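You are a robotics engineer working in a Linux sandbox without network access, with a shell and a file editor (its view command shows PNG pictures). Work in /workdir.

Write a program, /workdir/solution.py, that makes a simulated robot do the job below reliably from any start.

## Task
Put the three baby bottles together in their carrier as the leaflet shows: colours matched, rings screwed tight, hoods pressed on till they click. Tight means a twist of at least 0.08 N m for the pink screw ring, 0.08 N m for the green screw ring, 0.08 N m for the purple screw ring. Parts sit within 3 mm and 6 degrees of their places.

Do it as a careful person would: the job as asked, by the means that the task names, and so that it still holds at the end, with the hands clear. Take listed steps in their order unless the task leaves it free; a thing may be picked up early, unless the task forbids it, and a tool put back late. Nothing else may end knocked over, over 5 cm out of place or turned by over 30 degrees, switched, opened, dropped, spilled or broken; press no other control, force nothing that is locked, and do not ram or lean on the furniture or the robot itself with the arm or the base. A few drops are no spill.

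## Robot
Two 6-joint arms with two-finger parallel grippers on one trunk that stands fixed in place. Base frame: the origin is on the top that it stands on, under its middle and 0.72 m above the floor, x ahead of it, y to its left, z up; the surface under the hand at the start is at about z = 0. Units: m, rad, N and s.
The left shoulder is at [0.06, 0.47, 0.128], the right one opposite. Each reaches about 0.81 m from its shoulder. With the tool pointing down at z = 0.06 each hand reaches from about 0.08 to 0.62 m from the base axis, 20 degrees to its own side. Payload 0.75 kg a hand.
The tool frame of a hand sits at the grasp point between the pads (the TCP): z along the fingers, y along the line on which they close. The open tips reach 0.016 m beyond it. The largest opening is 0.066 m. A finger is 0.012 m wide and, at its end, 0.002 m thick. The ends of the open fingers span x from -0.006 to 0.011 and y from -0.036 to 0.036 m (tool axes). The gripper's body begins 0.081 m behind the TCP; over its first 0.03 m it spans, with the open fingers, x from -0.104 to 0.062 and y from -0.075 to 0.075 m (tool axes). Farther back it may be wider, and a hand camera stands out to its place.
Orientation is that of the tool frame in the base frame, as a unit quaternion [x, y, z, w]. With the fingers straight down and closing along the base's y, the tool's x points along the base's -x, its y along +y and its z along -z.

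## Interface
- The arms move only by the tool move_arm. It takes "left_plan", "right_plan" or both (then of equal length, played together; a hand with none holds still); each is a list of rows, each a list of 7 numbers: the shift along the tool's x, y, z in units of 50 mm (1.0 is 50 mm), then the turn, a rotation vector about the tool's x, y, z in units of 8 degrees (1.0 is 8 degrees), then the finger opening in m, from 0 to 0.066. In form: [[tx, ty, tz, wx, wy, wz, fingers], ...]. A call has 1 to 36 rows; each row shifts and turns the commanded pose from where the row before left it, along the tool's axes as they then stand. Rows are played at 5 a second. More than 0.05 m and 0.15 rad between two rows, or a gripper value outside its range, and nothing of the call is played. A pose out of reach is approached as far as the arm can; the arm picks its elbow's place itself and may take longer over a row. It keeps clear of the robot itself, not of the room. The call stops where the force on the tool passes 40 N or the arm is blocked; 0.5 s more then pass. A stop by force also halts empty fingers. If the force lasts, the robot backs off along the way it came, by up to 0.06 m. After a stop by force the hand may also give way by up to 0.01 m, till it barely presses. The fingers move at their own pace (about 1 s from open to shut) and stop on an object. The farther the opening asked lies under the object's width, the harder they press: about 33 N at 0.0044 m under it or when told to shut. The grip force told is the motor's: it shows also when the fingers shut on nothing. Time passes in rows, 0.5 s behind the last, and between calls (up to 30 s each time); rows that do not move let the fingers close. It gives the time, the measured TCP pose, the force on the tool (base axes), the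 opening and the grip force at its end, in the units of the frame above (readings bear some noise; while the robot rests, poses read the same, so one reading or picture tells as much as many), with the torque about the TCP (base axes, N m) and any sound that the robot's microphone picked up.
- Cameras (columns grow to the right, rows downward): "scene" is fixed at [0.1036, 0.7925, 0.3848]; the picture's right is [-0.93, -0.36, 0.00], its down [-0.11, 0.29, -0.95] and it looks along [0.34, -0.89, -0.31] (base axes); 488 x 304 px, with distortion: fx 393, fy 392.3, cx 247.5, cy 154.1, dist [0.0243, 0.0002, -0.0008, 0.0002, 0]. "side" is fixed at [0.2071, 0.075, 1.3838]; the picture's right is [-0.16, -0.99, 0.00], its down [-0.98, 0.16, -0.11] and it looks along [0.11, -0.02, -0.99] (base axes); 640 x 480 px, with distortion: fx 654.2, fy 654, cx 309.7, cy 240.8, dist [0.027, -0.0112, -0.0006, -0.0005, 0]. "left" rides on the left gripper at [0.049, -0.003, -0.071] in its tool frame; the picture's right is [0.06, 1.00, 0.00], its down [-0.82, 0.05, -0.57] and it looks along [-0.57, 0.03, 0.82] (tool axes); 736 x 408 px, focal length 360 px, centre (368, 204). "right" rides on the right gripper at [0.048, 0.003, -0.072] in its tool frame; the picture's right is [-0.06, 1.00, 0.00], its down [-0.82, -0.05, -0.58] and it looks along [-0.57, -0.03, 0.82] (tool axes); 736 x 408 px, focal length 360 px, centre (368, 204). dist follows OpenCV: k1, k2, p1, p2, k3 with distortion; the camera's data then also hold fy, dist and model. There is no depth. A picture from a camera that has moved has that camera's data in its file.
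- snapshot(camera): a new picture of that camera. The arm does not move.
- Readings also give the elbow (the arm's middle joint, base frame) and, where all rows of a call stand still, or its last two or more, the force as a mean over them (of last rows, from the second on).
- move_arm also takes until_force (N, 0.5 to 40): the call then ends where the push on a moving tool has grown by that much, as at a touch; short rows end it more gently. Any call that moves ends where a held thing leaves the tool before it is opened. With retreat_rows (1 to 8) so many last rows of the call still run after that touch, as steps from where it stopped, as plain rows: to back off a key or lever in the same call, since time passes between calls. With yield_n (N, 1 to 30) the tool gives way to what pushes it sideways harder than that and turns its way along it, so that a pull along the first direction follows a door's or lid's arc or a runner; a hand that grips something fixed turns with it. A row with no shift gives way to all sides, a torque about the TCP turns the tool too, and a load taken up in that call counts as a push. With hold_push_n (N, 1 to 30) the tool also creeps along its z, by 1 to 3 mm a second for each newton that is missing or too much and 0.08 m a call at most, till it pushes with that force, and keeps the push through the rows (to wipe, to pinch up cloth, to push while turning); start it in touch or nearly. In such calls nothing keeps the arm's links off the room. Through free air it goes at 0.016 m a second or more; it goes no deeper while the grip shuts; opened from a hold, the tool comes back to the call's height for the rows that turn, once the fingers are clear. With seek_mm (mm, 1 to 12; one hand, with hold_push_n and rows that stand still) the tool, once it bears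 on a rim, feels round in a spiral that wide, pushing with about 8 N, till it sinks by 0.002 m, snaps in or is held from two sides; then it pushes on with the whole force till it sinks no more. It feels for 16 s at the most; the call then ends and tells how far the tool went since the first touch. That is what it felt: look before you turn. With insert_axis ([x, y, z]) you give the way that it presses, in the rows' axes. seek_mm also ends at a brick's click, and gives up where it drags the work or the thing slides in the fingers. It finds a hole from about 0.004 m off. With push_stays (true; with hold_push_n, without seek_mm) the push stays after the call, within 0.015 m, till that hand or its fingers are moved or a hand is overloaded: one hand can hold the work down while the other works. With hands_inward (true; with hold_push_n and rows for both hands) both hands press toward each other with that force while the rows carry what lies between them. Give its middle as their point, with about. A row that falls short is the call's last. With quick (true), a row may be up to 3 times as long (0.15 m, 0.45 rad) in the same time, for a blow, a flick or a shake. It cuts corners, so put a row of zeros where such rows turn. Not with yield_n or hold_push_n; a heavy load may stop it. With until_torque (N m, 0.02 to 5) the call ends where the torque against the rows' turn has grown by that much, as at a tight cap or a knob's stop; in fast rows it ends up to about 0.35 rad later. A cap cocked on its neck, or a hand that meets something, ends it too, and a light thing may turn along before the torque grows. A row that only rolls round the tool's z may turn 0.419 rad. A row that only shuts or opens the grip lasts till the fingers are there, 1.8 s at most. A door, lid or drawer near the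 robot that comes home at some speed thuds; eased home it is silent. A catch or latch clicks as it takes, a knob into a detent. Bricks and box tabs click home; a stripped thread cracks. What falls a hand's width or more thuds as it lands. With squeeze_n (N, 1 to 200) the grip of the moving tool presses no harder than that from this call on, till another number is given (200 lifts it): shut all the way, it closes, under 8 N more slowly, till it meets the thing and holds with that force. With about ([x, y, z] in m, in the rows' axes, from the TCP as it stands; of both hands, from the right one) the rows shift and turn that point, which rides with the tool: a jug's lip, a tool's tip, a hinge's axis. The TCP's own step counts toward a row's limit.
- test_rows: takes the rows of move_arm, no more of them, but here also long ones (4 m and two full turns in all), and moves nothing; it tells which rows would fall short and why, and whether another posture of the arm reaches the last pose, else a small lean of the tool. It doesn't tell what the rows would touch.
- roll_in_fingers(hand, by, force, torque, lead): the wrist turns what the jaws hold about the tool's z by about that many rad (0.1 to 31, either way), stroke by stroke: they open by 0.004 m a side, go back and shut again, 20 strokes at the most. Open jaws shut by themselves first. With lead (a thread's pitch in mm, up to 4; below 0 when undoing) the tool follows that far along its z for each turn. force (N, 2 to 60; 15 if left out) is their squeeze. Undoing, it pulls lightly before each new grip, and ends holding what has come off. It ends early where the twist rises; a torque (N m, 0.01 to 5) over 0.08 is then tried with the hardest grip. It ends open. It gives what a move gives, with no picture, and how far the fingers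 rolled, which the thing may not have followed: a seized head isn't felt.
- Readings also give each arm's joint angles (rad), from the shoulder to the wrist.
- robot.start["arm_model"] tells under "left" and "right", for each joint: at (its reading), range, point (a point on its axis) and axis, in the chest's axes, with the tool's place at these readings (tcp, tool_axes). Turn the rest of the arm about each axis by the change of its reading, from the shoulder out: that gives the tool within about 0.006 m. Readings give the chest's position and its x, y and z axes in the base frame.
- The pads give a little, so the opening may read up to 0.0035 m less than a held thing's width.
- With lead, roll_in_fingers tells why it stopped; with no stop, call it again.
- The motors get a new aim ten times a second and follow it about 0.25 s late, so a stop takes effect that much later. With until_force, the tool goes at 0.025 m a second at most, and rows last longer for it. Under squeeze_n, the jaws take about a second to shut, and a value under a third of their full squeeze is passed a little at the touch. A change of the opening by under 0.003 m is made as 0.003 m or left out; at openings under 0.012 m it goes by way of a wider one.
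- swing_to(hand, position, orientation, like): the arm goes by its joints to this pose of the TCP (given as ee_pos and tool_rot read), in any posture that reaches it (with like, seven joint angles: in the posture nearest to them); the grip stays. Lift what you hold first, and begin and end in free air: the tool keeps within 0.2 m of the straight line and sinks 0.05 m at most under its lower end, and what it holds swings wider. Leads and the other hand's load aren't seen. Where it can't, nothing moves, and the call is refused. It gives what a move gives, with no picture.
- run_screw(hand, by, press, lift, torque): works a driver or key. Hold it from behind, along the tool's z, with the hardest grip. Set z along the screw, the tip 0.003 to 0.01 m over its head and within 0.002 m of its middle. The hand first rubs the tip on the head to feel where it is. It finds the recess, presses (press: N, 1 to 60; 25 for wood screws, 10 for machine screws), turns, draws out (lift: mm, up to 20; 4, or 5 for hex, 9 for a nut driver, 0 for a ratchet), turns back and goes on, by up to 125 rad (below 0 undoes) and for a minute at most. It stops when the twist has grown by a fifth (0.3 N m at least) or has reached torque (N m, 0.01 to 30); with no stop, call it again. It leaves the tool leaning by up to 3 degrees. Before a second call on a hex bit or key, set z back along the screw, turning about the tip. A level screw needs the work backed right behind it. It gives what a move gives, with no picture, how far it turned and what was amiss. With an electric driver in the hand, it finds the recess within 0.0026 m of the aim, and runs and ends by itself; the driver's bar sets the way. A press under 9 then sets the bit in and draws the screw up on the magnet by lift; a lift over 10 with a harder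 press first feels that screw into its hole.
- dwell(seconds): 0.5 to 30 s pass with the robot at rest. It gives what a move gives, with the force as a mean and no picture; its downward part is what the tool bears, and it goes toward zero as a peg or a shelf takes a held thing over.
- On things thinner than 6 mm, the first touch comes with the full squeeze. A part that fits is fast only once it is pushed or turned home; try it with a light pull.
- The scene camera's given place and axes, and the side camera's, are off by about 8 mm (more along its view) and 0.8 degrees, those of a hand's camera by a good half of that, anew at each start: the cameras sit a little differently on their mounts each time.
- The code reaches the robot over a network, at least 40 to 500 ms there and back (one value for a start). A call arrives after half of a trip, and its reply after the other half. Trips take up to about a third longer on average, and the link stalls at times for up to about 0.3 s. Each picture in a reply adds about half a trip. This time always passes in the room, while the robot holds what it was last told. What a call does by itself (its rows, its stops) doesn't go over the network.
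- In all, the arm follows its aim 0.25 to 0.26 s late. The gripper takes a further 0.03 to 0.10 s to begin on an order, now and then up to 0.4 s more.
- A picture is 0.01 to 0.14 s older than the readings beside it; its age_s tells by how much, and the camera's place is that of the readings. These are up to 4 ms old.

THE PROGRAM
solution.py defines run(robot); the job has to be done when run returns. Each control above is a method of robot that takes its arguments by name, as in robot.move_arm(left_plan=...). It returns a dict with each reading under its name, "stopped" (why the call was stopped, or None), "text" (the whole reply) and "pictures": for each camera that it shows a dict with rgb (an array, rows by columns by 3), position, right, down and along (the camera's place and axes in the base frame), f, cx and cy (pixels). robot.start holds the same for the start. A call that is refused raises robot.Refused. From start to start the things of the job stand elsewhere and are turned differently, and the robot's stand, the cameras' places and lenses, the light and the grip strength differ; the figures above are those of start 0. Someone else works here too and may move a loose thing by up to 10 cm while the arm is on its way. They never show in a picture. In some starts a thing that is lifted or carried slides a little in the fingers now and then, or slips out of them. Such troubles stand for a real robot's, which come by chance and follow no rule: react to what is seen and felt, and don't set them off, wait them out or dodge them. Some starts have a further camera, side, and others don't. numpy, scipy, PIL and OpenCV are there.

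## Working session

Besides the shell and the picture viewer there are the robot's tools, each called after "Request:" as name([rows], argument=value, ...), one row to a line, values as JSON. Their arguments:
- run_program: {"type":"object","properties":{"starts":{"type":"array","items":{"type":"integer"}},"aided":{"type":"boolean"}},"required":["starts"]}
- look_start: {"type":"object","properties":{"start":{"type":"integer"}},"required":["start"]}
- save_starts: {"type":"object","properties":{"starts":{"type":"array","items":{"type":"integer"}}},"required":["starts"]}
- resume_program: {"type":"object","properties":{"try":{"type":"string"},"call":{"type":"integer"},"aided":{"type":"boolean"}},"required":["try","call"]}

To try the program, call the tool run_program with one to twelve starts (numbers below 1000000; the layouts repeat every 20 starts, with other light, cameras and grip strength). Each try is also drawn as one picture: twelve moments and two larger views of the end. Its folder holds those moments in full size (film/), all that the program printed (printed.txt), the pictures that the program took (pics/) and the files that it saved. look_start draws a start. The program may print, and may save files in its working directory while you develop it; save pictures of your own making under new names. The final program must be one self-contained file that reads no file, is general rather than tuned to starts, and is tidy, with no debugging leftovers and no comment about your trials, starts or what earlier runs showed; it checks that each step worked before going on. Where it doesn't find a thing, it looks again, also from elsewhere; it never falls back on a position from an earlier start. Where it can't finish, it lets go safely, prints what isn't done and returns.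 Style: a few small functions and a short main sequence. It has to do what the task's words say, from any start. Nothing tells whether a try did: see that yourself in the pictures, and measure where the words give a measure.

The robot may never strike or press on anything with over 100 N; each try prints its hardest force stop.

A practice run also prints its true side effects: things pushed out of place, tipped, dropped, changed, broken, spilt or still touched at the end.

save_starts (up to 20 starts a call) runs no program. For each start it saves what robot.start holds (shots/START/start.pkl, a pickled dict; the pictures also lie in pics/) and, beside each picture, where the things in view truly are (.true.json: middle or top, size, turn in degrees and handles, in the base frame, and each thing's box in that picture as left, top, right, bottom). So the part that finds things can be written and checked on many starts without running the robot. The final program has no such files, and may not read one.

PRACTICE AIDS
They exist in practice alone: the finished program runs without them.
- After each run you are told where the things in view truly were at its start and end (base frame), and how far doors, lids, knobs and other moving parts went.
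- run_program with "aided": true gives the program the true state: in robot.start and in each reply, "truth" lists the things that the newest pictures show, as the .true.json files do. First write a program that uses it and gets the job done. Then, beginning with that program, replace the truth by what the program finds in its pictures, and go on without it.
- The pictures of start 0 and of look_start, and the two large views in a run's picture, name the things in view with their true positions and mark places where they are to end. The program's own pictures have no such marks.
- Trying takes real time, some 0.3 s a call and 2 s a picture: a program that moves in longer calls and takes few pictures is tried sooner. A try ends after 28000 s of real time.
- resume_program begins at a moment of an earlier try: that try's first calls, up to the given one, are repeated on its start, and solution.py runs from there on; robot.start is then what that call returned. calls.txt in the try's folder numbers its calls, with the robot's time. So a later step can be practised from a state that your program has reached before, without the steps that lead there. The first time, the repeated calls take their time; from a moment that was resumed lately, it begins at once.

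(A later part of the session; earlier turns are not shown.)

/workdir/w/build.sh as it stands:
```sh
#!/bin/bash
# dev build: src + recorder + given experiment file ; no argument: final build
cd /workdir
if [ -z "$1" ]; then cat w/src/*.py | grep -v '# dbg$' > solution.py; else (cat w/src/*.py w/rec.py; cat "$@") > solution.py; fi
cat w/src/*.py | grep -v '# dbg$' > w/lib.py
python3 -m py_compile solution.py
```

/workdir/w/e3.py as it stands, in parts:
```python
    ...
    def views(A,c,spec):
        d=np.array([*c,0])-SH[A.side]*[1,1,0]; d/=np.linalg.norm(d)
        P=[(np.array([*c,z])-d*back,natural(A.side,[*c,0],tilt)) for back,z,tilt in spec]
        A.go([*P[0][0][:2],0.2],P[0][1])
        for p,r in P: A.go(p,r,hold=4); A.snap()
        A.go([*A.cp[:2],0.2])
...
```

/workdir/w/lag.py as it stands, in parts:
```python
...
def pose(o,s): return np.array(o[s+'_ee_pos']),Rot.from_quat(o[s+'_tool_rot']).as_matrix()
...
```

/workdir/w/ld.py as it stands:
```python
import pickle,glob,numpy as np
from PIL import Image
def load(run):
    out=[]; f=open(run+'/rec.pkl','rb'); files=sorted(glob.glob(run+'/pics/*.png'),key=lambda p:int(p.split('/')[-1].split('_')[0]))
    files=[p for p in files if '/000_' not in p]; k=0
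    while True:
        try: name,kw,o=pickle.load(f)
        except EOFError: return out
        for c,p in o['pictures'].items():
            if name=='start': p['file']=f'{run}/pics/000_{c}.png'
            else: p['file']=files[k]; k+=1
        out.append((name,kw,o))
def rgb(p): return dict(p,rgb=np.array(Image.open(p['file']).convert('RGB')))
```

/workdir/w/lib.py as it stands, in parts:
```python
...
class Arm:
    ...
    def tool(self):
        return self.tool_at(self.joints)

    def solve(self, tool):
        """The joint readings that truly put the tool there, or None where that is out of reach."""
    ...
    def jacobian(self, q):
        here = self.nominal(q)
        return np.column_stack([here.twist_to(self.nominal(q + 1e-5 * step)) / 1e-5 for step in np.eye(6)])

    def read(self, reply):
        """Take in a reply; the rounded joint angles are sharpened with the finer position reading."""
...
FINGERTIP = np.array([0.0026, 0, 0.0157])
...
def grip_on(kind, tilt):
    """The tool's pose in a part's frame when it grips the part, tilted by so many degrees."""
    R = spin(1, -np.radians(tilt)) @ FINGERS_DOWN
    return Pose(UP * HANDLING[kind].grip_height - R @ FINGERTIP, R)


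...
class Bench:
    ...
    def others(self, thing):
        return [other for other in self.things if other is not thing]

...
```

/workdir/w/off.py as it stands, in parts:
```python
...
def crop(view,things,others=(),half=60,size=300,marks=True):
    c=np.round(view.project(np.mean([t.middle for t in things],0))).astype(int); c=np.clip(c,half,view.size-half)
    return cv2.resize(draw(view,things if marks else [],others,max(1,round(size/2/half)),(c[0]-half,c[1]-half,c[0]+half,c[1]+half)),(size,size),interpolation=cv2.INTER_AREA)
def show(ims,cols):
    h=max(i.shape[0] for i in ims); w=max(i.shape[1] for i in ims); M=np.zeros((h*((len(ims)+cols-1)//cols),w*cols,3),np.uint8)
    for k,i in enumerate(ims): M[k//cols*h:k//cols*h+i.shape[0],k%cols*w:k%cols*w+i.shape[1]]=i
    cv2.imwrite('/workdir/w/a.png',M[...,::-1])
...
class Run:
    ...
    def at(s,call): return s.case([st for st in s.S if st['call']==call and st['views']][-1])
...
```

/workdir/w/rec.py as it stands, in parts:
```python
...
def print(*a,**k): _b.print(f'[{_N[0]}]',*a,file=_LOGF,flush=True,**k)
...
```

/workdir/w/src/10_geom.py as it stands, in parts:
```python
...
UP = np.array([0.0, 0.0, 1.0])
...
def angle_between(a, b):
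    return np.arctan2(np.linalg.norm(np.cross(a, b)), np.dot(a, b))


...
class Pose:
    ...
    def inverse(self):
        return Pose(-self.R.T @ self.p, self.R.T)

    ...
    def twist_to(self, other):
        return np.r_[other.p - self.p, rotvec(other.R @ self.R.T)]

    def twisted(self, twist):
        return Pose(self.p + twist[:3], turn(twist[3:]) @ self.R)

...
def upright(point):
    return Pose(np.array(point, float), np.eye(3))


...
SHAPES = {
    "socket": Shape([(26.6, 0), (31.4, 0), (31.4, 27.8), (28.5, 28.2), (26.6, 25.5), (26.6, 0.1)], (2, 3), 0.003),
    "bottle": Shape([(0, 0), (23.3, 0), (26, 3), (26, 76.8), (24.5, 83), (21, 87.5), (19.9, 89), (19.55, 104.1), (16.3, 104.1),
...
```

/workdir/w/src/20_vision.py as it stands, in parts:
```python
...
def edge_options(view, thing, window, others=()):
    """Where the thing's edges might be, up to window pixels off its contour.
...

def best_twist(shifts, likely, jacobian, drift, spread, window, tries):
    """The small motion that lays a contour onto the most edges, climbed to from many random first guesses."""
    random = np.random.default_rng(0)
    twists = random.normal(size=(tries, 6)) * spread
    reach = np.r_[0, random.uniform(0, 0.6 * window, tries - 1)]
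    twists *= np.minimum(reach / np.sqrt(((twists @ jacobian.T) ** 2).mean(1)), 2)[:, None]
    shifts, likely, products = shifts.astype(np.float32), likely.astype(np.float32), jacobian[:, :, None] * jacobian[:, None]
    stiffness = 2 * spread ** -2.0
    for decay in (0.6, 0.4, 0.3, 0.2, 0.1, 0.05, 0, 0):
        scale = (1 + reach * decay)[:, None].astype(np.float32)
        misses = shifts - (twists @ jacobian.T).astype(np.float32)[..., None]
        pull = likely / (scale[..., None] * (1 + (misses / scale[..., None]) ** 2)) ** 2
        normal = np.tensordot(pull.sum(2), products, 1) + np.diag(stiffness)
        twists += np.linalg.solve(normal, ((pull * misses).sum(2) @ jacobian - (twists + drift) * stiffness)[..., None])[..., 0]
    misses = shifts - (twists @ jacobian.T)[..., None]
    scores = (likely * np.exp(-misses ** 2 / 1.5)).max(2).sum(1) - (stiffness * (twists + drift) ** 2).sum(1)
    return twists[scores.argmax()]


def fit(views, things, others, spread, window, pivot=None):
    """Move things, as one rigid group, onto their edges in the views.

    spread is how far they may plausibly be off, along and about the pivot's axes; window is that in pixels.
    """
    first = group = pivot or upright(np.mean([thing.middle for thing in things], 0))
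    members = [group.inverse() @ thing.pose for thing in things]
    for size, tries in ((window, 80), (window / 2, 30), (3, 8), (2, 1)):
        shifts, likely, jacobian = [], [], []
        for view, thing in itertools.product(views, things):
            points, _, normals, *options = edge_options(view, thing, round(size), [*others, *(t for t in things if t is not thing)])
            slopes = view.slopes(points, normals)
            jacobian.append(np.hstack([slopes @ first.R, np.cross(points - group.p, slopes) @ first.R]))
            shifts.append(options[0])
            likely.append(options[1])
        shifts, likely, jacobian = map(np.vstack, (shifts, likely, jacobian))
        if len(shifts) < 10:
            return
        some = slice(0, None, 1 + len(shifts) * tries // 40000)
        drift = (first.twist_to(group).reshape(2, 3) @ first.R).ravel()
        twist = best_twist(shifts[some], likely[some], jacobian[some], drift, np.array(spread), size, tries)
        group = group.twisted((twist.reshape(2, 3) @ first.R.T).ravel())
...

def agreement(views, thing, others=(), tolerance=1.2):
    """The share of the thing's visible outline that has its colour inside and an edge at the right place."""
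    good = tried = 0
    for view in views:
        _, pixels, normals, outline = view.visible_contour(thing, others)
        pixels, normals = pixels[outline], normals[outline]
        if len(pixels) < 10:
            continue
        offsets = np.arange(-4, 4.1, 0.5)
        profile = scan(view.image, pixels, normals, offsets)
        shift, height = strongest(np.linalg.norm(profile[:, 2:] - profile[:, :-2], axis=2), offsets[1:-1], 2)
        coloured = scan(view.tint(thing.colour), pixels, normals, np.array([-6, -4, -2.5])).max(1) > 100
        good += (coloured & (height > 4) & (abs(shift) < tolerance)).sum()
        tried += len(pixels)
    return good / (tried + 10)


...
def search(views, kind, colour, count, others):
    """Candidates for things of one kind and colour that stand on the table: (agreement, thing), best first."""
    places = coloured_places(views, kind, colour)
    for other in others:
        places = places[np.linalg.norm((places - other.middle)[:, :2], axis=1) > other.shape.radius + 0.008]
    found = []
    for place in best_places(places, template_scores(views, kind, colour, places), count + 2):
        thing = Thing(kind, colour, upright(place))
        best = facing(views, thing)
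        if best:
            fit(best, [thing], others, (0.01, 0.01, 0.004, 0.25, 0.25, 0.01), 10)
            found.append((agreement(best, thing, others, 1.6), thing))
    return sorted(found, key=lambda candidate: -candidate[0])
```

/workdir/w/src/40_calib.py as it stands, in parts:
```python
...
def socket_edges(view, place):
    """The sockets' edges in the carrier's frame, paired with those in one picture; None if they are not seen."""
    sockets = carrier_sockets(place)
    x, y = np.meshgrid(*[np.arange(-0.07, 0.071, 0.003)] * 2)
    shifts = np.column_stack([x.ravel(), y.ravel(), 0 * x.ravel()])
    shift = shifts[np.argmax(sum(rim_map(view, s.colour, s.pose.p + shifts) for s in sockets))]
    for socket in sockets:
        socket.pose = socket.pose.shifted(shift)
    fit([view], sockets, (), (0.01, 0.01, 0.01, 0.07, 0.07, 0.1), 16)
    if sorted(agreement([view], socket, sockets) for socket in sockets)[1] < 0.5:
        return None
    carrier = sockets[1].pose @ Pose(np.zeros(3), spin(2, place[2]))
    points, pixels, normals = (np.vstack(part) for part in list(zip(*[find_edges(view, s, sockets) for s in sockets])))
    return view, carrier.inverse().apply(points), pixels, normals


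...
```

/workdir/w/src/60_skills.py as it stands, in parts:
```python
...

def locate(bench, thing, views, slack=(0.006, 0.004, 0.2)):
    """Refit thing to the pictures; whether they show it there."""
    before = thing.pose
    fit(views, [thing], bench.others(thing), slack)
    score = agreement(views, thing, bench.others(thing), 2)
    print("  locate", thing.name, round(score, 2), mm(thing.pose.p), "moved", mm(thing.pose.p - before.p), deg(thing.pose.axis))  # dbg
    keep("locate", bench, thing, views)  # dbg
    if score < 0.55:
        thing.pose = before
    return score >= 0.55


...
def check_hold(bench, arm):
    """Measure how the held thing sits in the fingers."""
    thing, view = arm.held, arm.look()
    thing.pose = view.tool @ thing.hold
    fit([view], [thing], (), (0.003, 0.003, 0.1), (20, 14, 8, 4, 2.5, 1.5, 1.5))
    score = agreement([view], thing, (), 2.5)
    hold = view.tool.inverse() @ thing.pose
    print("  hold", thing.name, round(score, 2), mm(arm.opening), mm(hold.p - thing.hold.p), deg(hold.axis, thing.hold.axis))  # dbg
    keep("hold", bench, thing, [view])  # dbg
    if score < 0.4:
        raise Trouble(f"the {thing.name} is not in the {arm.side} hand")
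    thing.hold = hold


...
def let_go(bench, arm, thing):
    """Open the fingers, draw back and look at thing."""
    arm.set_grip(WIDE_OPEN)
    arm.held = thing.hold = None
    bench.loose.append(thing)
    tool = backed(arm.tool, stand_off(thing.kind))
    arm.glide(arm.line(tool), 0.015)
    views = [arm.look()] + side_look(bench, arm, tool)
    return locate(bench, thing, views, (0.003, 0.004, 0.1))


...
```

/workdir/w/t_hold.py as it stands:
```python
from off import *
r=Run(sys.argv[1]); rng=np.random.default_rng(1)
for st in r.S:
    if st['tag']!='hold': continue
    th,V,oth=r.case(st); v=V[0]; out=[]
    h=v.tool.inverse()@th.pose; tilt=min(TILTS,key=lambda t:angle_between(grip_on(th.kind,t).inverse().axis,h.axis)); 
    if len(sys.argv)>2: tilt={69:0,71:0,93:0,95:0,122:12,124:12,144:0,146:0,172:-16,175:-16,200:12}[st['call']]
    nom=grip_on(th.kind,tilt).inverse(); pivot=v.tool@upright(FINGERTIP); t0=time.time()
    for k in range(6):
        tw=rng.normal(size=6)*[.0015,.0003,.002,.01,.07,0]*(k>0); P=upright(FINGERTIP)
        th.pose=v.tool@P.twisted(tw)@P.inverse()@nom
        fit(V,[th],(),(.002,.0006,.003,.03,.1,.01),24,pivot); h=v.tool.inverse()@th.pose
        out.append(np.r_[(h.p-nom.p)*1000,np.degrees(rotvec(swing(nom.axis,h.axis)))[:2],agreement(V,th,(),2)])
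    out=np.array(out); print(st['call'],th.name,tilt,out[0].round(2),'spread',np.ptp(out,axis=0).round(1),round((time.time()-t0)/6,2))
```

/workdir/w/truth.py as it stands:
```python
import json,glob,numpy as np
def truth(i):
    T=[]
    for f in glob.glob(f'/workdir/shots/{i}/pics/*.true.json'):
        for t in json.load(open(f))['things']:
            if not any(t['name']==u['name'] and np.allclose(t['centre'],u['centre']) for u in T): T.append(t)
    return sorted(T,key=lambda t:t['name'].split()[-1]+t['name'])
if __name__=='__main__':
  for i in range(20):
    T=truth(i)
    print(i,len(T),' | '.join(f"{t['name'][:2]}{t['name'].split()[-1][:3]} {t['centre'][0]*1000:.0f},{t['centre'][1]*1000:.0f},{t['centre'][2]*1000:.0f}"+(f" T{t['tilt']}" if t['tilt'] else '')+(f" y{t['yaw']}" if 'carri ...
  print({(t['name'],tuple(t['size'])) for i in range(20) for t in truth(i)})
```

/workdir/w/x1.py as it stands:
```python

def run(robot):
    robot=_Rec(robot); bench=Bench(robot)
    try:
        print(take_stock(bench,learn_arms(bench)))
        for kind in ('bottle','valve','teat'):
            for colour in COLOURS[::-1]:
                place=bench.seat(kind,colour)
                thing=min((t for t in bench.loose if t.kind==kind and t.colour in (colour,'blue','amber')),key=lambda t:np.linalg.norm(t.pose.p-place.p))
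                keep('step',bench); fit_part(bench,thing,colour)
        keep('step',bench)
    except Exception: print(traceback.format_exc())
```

```bash
cd /workdir/w; python3 - <<'E'
s=open('src/10_geom.py').read()
s=s.replace("(31.4, 27.8), (28.5, 28.2), (26.6, 25.5), (26.6, 0.1)], (2, 3), 0.003)","(31.4, 27.8), (27.6, 27.8), (26.5, 25.4), (26.6, 0.1)], (2,), 0.003)")
open('src/10_geom.py','w').write(s)
s=open('src/20_vision.py').read()
a=s.index("def best_twist("); b=s.index("def agreement(")
s=s[:a]+'''def best_twists(shifts, likely, jacobian, drift, spread, window, tries):
    """Small motions that lay a contour onto many edges, climbed to from random first guesses: (score, twist), best first."""
    random = np.random.default_rng(0)
    twists = random.normal(size=(tries, 6)) * spread
    reach = np.r_[0, random.uniform(0, 0.6 * window, tries - 1)]
    twists *= np.minimum(reach / np.sqrt(((twists @ jacobian.T) ** 2).mean(1)), 2)[:, None]
    products, stiffness = jacobian[:, :, None] * jacobian[:, None], 2 * spread ** -2.0
    for decay in (0.6, 0.4, 0.3, 0.2, 0.1, 0.05, 0, 0):
        scale = (1 + reach * decay)[:, None, None].astype(np.float32)
        misses = (shifts - (twists @ jacobian.T)[..., None]).astype(np.float32)
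        pull = likely / (scale + misses ** 2 / scale) ** 2
        normal = np.tensordot(pull.sum(2), products, 1) + np.diag(stiffness)
        twists += np.linalg.solve(normal, ((pull * misses).sum(2) @ jacobian - (twists + drift) * stiffness)[..., None])[..., 0]
    moves = twists @ jacobian.T
    scores = (likely * np.exp(-(shifts - moves[..., None]) ** 2 / 1.5)).max(2).sum(1) - (stiffness * (twists + drift) ** 2).sum(1)
    distinct = []
    for k in np.argsort(-scores):
        if all(((moves[k] - moves[other]) ** 2).mean() > 1 for other in distinct):
            distinct.append(k)
    return [(scores[k], twists[k]) for k in distinct]


def fit(views, things, others, spread, window, pivot=None, effort=3):
    """Move things, as one rigid group, onto their edges in the views.

    spread is how far they may plausibly be off, along and about the pivot's axes; window is that in pixels.
    """
    first = pivot or upright(np.mean([thing.middle for thing in things], 0))
    members = [first.inverse() @ thing.pose for thing in things]

    def move_to(group):
        for thing, member in zip(things, members):
            thing.pose = group @ member

    def improved(group, size, tries):
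        move_to(group)
        pieces = []
        for view, thing in itertools.product(views, things):
            points, _, normals, *options = edge_options(view, thing, round(size), [*others, *(t for t in things if t is not thing)])
            slopes = view.slopes(points, normals)
            pieces.append((*options, np.hstack([slopes @ first.R, np.cross(points - group.p, slopes) @ first.R])))
        edges = [np.vstack(part) for part in zip(*pieces)]
        if len(edges[0]) < 10:
            return [(-np.inf, group)]
        drift = (first.twist_to(group).reshape(2, 3) @ first.R).ravel()
        thinned = [part[::1 + len(part) * tries // 60000] for part in edges]
        return [(score, group.twisted((twist.reshape(2, 3) @ first.R.T).ravel()))
                for score, twist in best_twists(*thinned, drift, np.array(spread), size, tries)]

    results = []
    for _, group in improved(first, window, 60 * effort)[:effort]:
        for size, tries in ((window / 2, 15 * effort), (3, 8), (2, 1)):
            score, group = improved(group, size, tries)[0]
        results.append((score, group))
    move_to(max(results, key=lambda result: result[0])[1])


'''+s[b:]
s=s.replace("0.25, 0.25, 0.01), 10)","0.25, 0.25, 0.01), 10, effort=1)")
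open('src/20_vision.py','w').write(s)
s=open('src/40_calib.py').read()
s=s.replace("0.07, 0.07, 0.1), 16)","0.07, 0.07, 0.1), 16, effort=2)")
open('src/40_calib.py','w').write(s)
E
./build.sh w/x1.py; python3 t_hold.py 008_start0 x;  python3 t_cal.py ../runs/005_start1 | cut -c1-100
```

```text
69 purple bottle 0 [-0.17 -0.49 -1.71  0.37 -0.1   0.92] spread [0. 0. 0. 0. 0. 0.] 0.08
71 purple bottle 0 [-0.1  -0.46 -1.68  0.37 -0.05  0.8 ] spread [0.2 0.1 2.7 0.3 0.4 0.2] 0.09
93 purple bottle 0 [-3.65 -0.09 -2.75  0.08 -0.44  0.87] spread [0.7 0.2 4.8 0.5 1.6 0.2] 0.09
95 purple bottle 0 [-3.61 -0.09 -2.71  0.11 -0.36  0.85] spread [9.  1.8 2.2 1.6 4.6 0.4] 0.11
122 green bottle 12 [-0.07  0.18  0.23 -0.15 -0.32  0.56] spread [3.5 1.1 1.3 0.7 1.6 0.1] 0.08
124 green bottle 12 [-0.19  0.28  0.18 -0.22 -0.41  0.83] spread [0.1 0.3 4.7 0.3 1.  0.1] 0.08
144 pink bottle 0 [-1.91 -1.09 -0.34  0.69 -0.77  0.84] spread [0.1 0.1 0.  0.  0.1 0. ] 0.09
146 pink bottle 0 [-1.01 -0.36 -0.51  0.28 -0.33  0.91] spread [3.4 1.1 2.3 0.8 3.9 0.2] 0.09
172 blue valve -16 [-0.61  0.01 -0.84  0.02 -4.6   0.83] spread [0.  0.1 0.  0.3 0.2 0. ] 0.05
175 blue valve -16 [-0.69  0.07 -0.77 -0.18 -4.69  0.85] spread [0.  0.1 0.1 0.2 0.1 0. ] 0.05
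200 blue valve 12 [-1.67 -0.   -0.16 -0.04 -0.08  0.85] spread [0.  0.1 0.  0.4 0.  0. ] 0.07
../runs/005_start1 0.7353199157575757 [ 0.364 -0.014  0.   ] [116, 113] [np.float64(0.05254052144275
[416, 409, 328, 364, 327, 268, 280, 258, 301, 327, 402, 341, 368, 377, 294, 322, 228, 298, 343] 2.56
[ 0.3841 -0.0072  0.0039] 0.2670426431416971 3.149637222290039
[417, 409, 328, 364, 327, 268, 280, 258, 301, 327, 402, 341, 367, 377, 294, 323, 230, 297, 344] 5.04
[ 0.3841 -0.0072  0.0038] 0.2645966434445976 5.621204614639282
[ -6.3  -1.7  -3.4  29.4  -2.2 -48.8  -3.3   0.1   2.1   3.    9.7   1.    4.2  -2.8  -1.7  -4.7  -5
[-12.9  -3.6  -7.8  43.2  30.9  20.    3.3  -0.1   1.   -3.1   6.3  -6.2  -1.3   3.4  -0.   -1.8  -4
pink bottle 0.87 [-1.8  3.2 -0.8] t0/0 | 0.30 [ 147.7 -430.3   -1. ] t5/0 | 0.27 [ 196.8 -531.7   -0
green bottle 0.91 [-1.5  3.5 -0.6] t0/0 | 0.39 [ 7.  13.5 -4.8] t9/0 | 0.24 [  69.  -506.1   -1.3] t
purple bottle 0.86 [-1.5  2.8  0.2] t0/0 | 0.26 [-133.3 -490.7   -2.8] t6/0 | 0.24 [ -50.9 -478.5   
pink ring 0.95 [-0.8  3.  -0.8] t0/0 | 0.56 [ 49.7 -98.   -2.4] t12/0 | 0.30 [  58.7 -111.8   -0.6] 
green ring 0.89 [-1.1  2.9 -0.5] t0/0 | 0.66 [ -0.  -86.7   0.2] t1/0 | 0.25 [  10.3 -108.5   -2.1] 
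purple ring 0.88 [-0.4  2.2  1.2] t15/15 | 0.54 [89.   7.8  4.5] t2/15 | 0.52 [-180.   671.5   -6.1]
pink hood 0.92 [ 0.3  3.  -0.5] t1/0 | 0.91 [ 0.3  2.9 -0.5] t1/0 | 0.47 [ 7.9 -8.6 -6.3] t8/0
green hood 0.90 [ 0.2  2.6 -0.1] t2/0 | 0.25 [-6.4 21.3  5.4] t11/0 | 0.25 [  7.5 -18.3  -9.7] t11/0
purple hood 0.72 [-0.   0.9  0.3] t5/0 | 0.49 [-61.2 742.9  -6.9] t15/0 | 0.32 [111.3 880.1  -8.4] t
blue valve 0.86 [-1.5  2.  -0.9] t1/0 | 0.83 [-0.7  2.3  0. ] t0/0 | 0.81 [-1.2  2.5 -0.3] t1/0
amber teat 0.92 [-1.2  1.9 -0.8] t0/0 | 0.88 [-0.9  2.3  0.6] t1/0 | 0.86 [-0.8  2.  -0.1] t0/0 | 0.
12.453525304794312
```

```bash
cd /workdir/w; cat > t.py <<'E'
from off import *
r=Run('008_start0'); rng=np.random.default_rng(1); ims=[]
def sc(v,th):
    _,_,_,s,l=edge_options(v,th,3); return (l*np.exp(-s**2/1.5)).max(1).sum().round(),len(s)
for call,tilt in ((93,0),(95,0),(122,12),(146,0)):
    th,V,oth=r.at(call); v=V[0]; nom=grip_on(th.kind,tilt).inverse(); pivot=v.tool@upright(FINGERTIP); res=[]
    for k in range(12):
        tw=rng.normal(size=6)*[.0015,.0003,.002,.01,.07,0]*(k>0); P=upright(FINGERTIP)
        th.pose=v.tool@P.twisted(tw)@P.inverse()@nom; h0=v.tool.inverse()@th.pose
        fit(V,[th],(),(.002,.0006,.003,.03,.1,.01),24,pivot); h=v.tool.inverse()@th.pose
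        print(call,((h0.p-nom.p)*1000).round(1),((h.p-nom.p)*1000).round(1),sc(v,th)); res.append((np.linalg.norm(h.p-nom.p),th.pose))
    th.pose=max(res,key=lambda x:x[0])[1]; ims.append(crop(v,[th],(),180,440))
show(ims,4)
E
python3 t.py
```

```text
93 [-0. -0. -0.] [-3.6 -0.1 -2.7] (np.float64(91.0), 170)
93 [-0.7 -0.   0.7] [-3.6 -0.1 -2.7] (np.float64(92.0), 170)
93 [-0.9 -0.4 -1. ] [-3.6 -0.1 -2.7] (np.float64(92.0), 170)
93 [ 4.8  0.1 -0.3] [-3.6 -0.1 -2.7] (np.float64(92.0), 170)
93 [-3.1 -0.3 -0.4] [-3.6 -0.1 -2.7] (np.float64(92.0), 170)
93 [ 6.2 -1.7 -0.8] [-3.6 -0.1 -2.8] (np.float64(91.0), 170)
93 [-6.4 -0.6  0.1] [-3.9 -0.1 -0.6] (np.float64(66.0), 171)
93 [ 0.1 -0.3 -0.2] [-3.6 -0.1 -2.7] (np.float64(91.0), 170)
93 [4.3 0.8 0.6] [-3.6 -0.1 -2.7] (np.float64(92.0), 170)
93 [-4.4 -0.3  1.6] [-4.3 -0.1  0.8] (np.float64(53.0), 171)
93 [ 1.   0.8 -2. ] [-3.6 -0.1 -2.8] (np.float64(92.0), 170)
93 [ 6.   0.1 -3.5] [-3.6 -0.1 -2.8] (np.float64(91.0), 170)
95 [0. 0. 0.] [-3.6 -0.1 -2.7] (np.float64(92.0), 171)
95 [-7.7 -0.3  1.1] [-7.4 -1.6  0.1] (np.float64(53.0), 169)
95 [ 3.4  0.2 -1.3] [-3.6 -0.1 -2.7] (np.float64(92.0), 171)
95 [ 6.2  0.2 -0.4] [ 1.4  1.9 -1. ] (np.float64(62.0), 178)
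95 [-3.2 -0.2 -2.9] [-3.6 -0.1 -2.7] (np.float64(92.0), 171)
95 [-4.2 -0.1  2.3] [-6.  -2.   2.3] (np.float64(69.0), 182)
95 [ 1.7 -0.1 -1.4] [-4.1 -0.1 -1.3] (np.float64(51.0), 160)
95 [-4.7 -0.3 -1.6] [-6.1 -1.  -3.1] (np.float64(72.0), 170)
95 [14.  -0.9 -6. ] [ 2.9  0.8 -4.9] (np.float64(45.0), 167)
95 [-3.5  0.5 -1.7] [-3.6 -0.1 -2.7] (np.float64(92.0), 171)
95 [-2.1  0.6 -0.4] [-3.6 -0.1 -2.7] (np.float64(92.0), 171)
95 [-0.2 -1.3 -2.2] [-3.6 -0.1 -2.7] (np.float64(92.0), 171)
122 [ 0.  0. -0.] [-0.1  0.2  0.2] (np.float64(66.0), 163)
122 [-0.5  0.4 -1.8] [-0.   0.2  0.2] (np.float64(66.0), 163)
122 [ 2.3  0.  -5.3] [-2.4 -0.1  1.1] (np.float64(64.0), 164)
122 [ 7.8 -0.4 -1.1] [-2.4 -0.1  1.1] (np.float64(65.0), 165)
122 [-1.  -0.1 -0.1] [-1.5 -0.6  0.7] (np.float64(66.0), 163)
122 [ 0.4  1.  -1.8] [-3.5  0.5  1.5] (np.float64(62.0), 168)
122 [ 4.7 -1.8 -2.9] [-1.5 -0.7  0.7] (np.float64(66.0), 163)
122 [-3.3 -0.1 -2.7] [-2.5 -0.1  1.1] (np.float64(64.0), 165)
122 [ 6.4  0.2 -1.2] [-1.4 -0.7  0.7] (np.float64(66.0), 163)
122 [-4.  -1.6  4.5] [-4.4  0.3  1.4] (np.float64(59.0), 165)
122 [-5.4 -1.2 -1.8] [-2.5 -0.1  1.1] (np.float64(64.0), 165)
122 [ 0.1  0.2 -0.4] [-0.   0.2  0.2] (np.float64(67.0), 163)
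146 [ 0. -0.  0.] [-1.  -0.4 -0.5] (np.float64(93.0), 168)
146 [-6.3  0.3 -1.6] [-1.  -0.4 -0.5] (np.float64(93.0), 168)
146 [-3.6 -0.5  0.7] [-1.  -0.4 -0.5] (np.float64(93.0), 168)
146 [-2.6 -0.4 -2.9] [-1.  -0.4 -0.5] (np.float64(93.0), 168)
146 [ 8.5  1.  -0.1] [-1.  -0.3 -0.5] (np.float64(93.0), 168)
146 [-3.9 -0.  -0.7] [-1.  -0.4 -0.5] (np.float64(93.0), 168)
146 [-3.6  0.1  1.2] [-1.  -0.4 -0.5] (np.float64(93.0), 168)
146 [-7.4 -0.5 -2.2] [-4.4 -1.5 -2.8] (np.float64(63.0), 160)
146 [ 4.2 -0.4 -0.1] [-1.  -0.4 -0.5] (np.float64(93.0), 168)
146 [-4.2 -1.9 -5. ] [-1.  -0.4 -0.5] (np.float64(94.0), 168)
146 [ 5.2 -0.4 -3.7] [-1.  -0.4 -0.5] (np.float64(93.0), 168)
146 [ 0.5 -0.1 -1.8] [-1.  -0.4 -0.5] (np.float64(93.0), 168)
```

View /workdir/w/a.png

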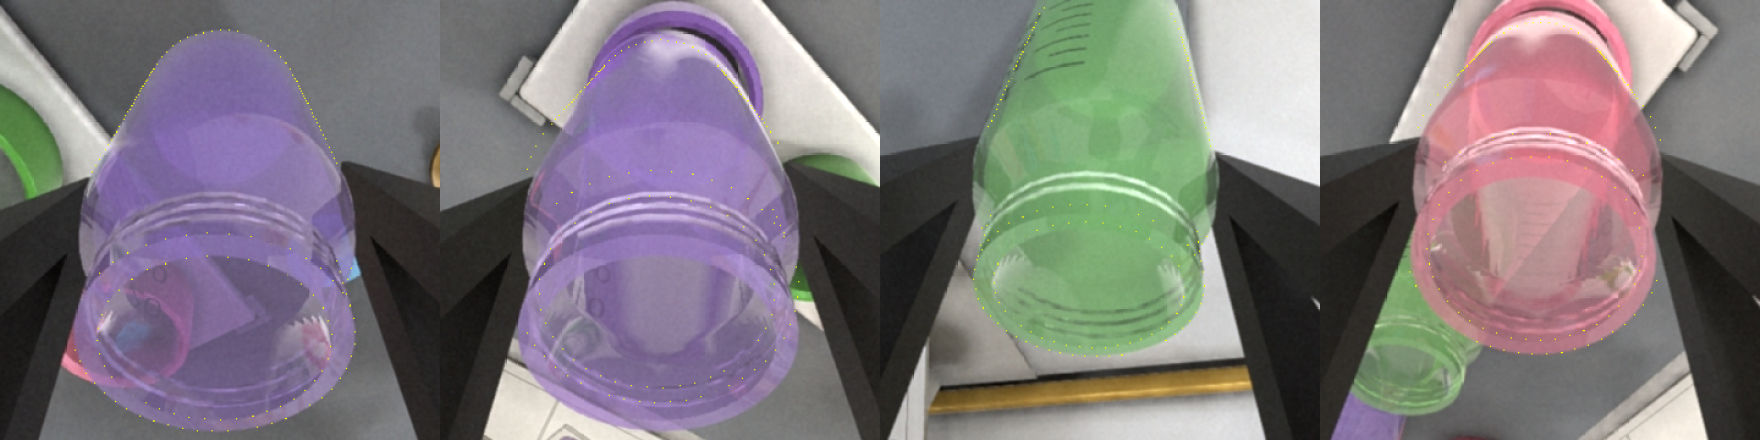

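```bash
cd /workdir/w; python3 - <<'E'
s=open('src/20_vision.py').read()
a=s.index("def best_twists("); b=s.index("def agreement(")
s=s[:a]+'''def best_twist(shifts, likely, jacobian, drift, spread, window, tries):
    """The small motion that lays a contour onto the most edges, climbed to from random guesses: (score, twist).

    Straying costs a little, so that a thing is taken to be where it was expected unless the edges say otherwise.
    """
    random, usual = np.random.default_rng(0), spread / 5
    twists = random.normal(size=(tries, 6)) * spread
    reach = np.r_[0, random.uniform(0, 0.6 * window, tries - 1)]
    twists *= np.minimum(reach / np.sqrt(((twists @ jacobian.T) ** 2).mean(1)), 2)[:, None]
    products = jacobian[:, :, None] * jacobian[:, None]
    for decay in (0.6, 0.4, 0.3, 0.2, 0.1, 0.05, 0, 0):
        scale = (1 + reach * decay)[:, None, None].astype(np.float32)
        misses = (shifts - (twists @ jacobian.T)[..., None]).astype(np.float32)
        pull = likely / (scale + misses ** 2 / scale) ** 2
        stiffness = 3 / ((usual + decay * spread) ** 2 + (twists + drift) ** 2)
        normal = np.tensordot(pull.sum(2), products, 1) + stiffness[:, None] * np.eye(6)
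        twists += np.linalg.solve(normal, ((pull * misses).sum(2) @ jacobian - (twists + drift) * stiffness)[..., None])[..., 0]
    misses = shifts - (twists @ jacobian.T)[..., None]
    scores = (likely * np.exp(-misses ** 2 / 1.5)).max(2).sum(1) - 2 * np.log1p(((twists + drift) / usual) ** 2).sum(1)
    return scores.max(), twists[scores.argmax()]


def fit(views, things, others, spread, window, restarts=0, pivot=None):
    """Move things, as one rigid group, onto their edges in the views.

    spread is how far they may be off, along and about the pivot's axes; window is how far, in pixels, edges are sought.
    """
    first, spread = pivot or upright(np.mean([thing.middle for thing in things], 0)), np.array(spread)
    members = [first.inverse() @ thing.pose for thing in things]

    def move_to(group):
        for thing, member in zip(things, members):
            thing.pose = group @ member

    def twisted(group, twist):
        return group.twisted((twist.reshape(2, 3) @ first.R.T).ravel())

    def improved(group, size, tries):
        move_to(group)
        pieces = []
        for view, thing in itertools.product(views, things):
            points, _, normals, *options = edge_options(view, thing, round(size), [*others, *(t for t in things if t is not thing)])
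            slopes = view.slopes(points, normals)
            pieces.append((*options, np.hstack([slopes @ first.R, np.cross(points - group.p, slopes) @ first.R])))
        edges = [np.vstack(part) for part in zip(*pieces)]
        if len(edges[0]) < 10:
            return -np.inf, group
        drift = (first.twist_to(group).reshape(2, 3) @ first.R).ravel()
        score, twist = best_twist(*[part[::1 + len(part) * tries // 30000] for part in edges], drift, spread, size, tries)
        return score, twisted(group, twist)

    results = []
    for guess in [np.zeros(6), *np.random.default_rng(0).normal(size=(restarts, 6)) * spread]:
        group = twisted(first, guess)
        for size, tries in ((window, 60), (window / 2, 20), (3, 6), (2, 1)):
            score, group = improved(group, size, tries)
        results.append((score, group))
    move_to(max(results, key=lambda result: result[0])[1])


'''+s[b:]
s=s.replace("10, effort=1)","10)")
open('src/20_vision.py','w').write(s)
s=open('src/40_calib.py').read()
s=s.replace("(0.01, 0.01, 0.01, 0.07, 0.07, 0.1), 16, effort=2)","(0.015, 0.015, 0.015, 0.1, 0.1, 0.1), 16, 2)")
open('src/40_calib.py','w').write(s)
s=open('src/60_skills.py').read()
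s=s.replace("def locate(bench, thing, views, slack=(0.006, 0.004, 0.2)):","def locate(bench, thing, views, spread=(0.006, 0.006, 0.004, 0.15, 0.15, 0.01)):")
s=s.replace("    fit(views, [thing], bench.others(thing), slack)\n","    if angle_between(thing.pose.axis, UP) < 0.12:\n        thing.pose = upright(thing.pose.p)\n    fit(views, [thing], bench.others(thing), spread, 16, 8)\n")
s=s.replace("fit([view], [thing], (), (0.003, 0.003, 0.1), (20, 14, 8, 4, 2.5, 1.5, 1.5))","fit([view], [thing], (), (0.003, 0.001, 0.004, 0.04, 0.12, 0.01), 20, 24, view.tool @ upright(FINGERTIP))")
s=s.replace("(0.003, 0.004, 0.1))","(0.004, 0.004, 0.005, 0.1, 0.1, 0.01))")
open('src/60_skills.py','w').write(s)
E
sed -i 's/(.002,.0006,.003,.03,.1,.01),24,pivot/(0.003, 0.001, 0.004, 0.04, 0.12, 0.01),20,24,pivot/' t_hold.py
./build.sh w/x1.py; python3 t_hold.py 008_start0 x;  python3 t_cal.py ../runs/005_start11 | cut -c1-100
```

```text
69 purple bottle 0 [-0.15 -0.45 -1.7   0.35 -0.08  0.91] spread [0.  0.1 0.  0.1 0.  0. ] 0.61
71 purple bottle 0 [-0.1  -0.43 -1.66  0.35 -0.03  0.81] spread [0.  0.  0.1 0.  0.  0. ] 0.63
93 purple bottle 0 [-3.64 -0.08 -2.74  0.08 -0.43  0.87] spread [0.  0.  0.  0.  0.1 0. ] 0.62
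95 purple bottle 0 [-3.6  -0.08 -2.7   0.11 -0.35  0.85] spread [0.  0.1 0.  0.1 0.  0. ] 0.56
122 green bottle 12 [-0.09  0.15  0.23 -0.13 -0.32  0.57] spread [3.5 0.6 1.7 0.2 1.5 0. ] 0.55
124 green bottle 12 [-0.19  0.25  0.19 -0.2  -0.4   0.82] spread [0.1 0.1 0.1 0.  0.1 0. ] 0.57
144 pink bottle 0 [-1.25 -0.53 -0.43  0.37 -0.44  0.8 ] spread [0.8 0.6 0.2 0.3 0.4 0. ] 0.59
146 pink bottle 0 [-1.   -0.31 -0.5   0.25 -0.32  0.91] spread [0.  0.1 0.  0.1 0.  0. ] 0.58
172 blue valve -16 [-0.62  0.   -0.74 -0.   -4.47  0.85] spread [2.1 0.2 1.  0.8 9.5 0.2] 0.36
175 blue valve -16 [-0.7   0.02 -0.69 -0.02 -4.59  0.88] spread [1.5 0.4 1.4 1.1 7.5 0.3] 0.39
200 blue valve 12 [-1.67 -0.01 -0.14 -0.01 -0.09  0.84] spread [0.1 0.4 0.2 1.3 0.2 0. ] 0.51
../runs/005_start11 0.5175148731159047 [0.384 0.102 0.   ] [116, 116] [np.float64(0.0580180949034331
[299, 401, 326, 323, 343, 230, 319, 296, 312, 307, 401, 345, 308, 321, 260, 273, 278, 238, 316] 3.28
[0.3857 0.094  0.0057] 0.26915780819002866 3.877495765686035
[302, 402, 326, 323, 343, 230, 318, 299, 312, 306, 401, 345, 308, 322, 260, 273, 278, 265, 316] 6.48
[0.3856 0.094  0.0055] 0.2710438284115283 7.176791429519653
[  4.7 -15.2   0.7   4.2  -6.3  38.6  -2.4   1.1   0.6   8.8  12.8   0.9  -4.5  -4.3   1.3  -3.3  10
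[-19.    2.6   8.5  77.6 -21.3 -32.    2.4  -1.1   2.5  10.    0.7   5.4  -6.7  -5.3   0.7   6.4  -1
pink bottle 0.86 [-0.4  4.7 -1. ] t0/0 | 0.71 [ 0.1  5.8 -1.7] t1/0 | 0.30 [  55.8 -415.8   -1.4] t2
green bottle 0.89 [-1.   3.5 -0.4] t0/0 | 0.56 [ 1.5 16.  -3. ] t17/0 | 0.23 [ -38.2 -549.1   -2.2] 
purple bottle 0.88 [-0.4  4.1 -0.3] t0/0 | 0.46 [ 1.9  9.6 -2.1] t1/0 | 0.32 [-152.8 -506.4    1. ] 
pink ring 0.92 [ 2.1  4.5 -1.4] t0/0 | 0.60 [-16.1 -84.3  -0.3] t3/0 | 0.39 [  -4.  -101.4   -2.3] t
green ring 0.88 [ 1.8  3.6 -0.8] t0/0 | 0.61 [113.  -35.4   0.8] t6/0 | 0.20 [125.5 -63.1  -1.5] t6/
purple ring 0.85 [ 2.6  3.4 -0.3] t2/0 | 0.58 [-80.3  39.5   0.7] t3/0 | 0.33 [-77.2  16.   -2.6] t1
pink hood 0.94 [ 2.7  4.2 -0.3] t1/0 | 0.88 [ 4.   2.1 -1.6] t2/0 | 0.22 [ -2.8 123.5   2.1] t2/0
green hood 0.90 [ 3.5  3.3 -0.4] t3/0 | 0.24 [22.4  3.8 -1.9] t3/0 | 0.07 [151.1 599.5  -1.9] t0/0
purple hood 0.79 [2.4 3.2 0.5] t0/0 | 0.47 [ 50.5 717.2  -3.5] t6/0 | 0.40 [ 15.9 728.4  -4.1] t5/0
blue valve 0.89 [0.2 2.5 0.7] t1/0 | 0.88 [-1.   3.2 -0.1] t0/0 | 0.84 [1.6 1.2 1.6] t1/0 | 0.79 [ 0
amber teat 0.91 [ 0.7  2.7 -0. ] t0/0 | 0.91 [ 2.   3.  -0.5] t1/0 | 0.90 [ 0.8  3.3 -0.5] t0/0 | 0.
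13.976938486099243
```

```bash
cd /workdir; ls; ls w w/src; wc -l w/src/*.py w/x1.py
```

```text
__pycache__
pics
runs
shots
solution.py
start0
w
w:
a.png
base.py
build.sh
e1.py
e2.py
e3.py
fing.py
fitkin.py
geo.py
kin.py
lag.py
ld.py
lib.py
mont.py
mounts.pkl
mounts2.pkl
off.py
ov.py
plot.py
pnp.py
prof.py
rec.py
scene0.png
scene1.png
shape.py
side0.png
side1.png
side2.png
side3.png
src
t.py
t_cal.py
t_hold.py
t_plan.py
truth.py
vis0.py
x1.py
x2.py
x_fric.py
x_survey.py

w/src:
10_geom.py
20_vision.py
30_arm.py
40_calib.py
50_plan.py
60_skills.py
  184 w/src/10_geom.py
  285 w/src/20_vision.py
  197 w/src/30_arm.py
  125 w/src/40_calib.py
  200 w/src/50_plan.py
  209 w/src/60_skills.py
   12 w/x1.py
 1212 total
```

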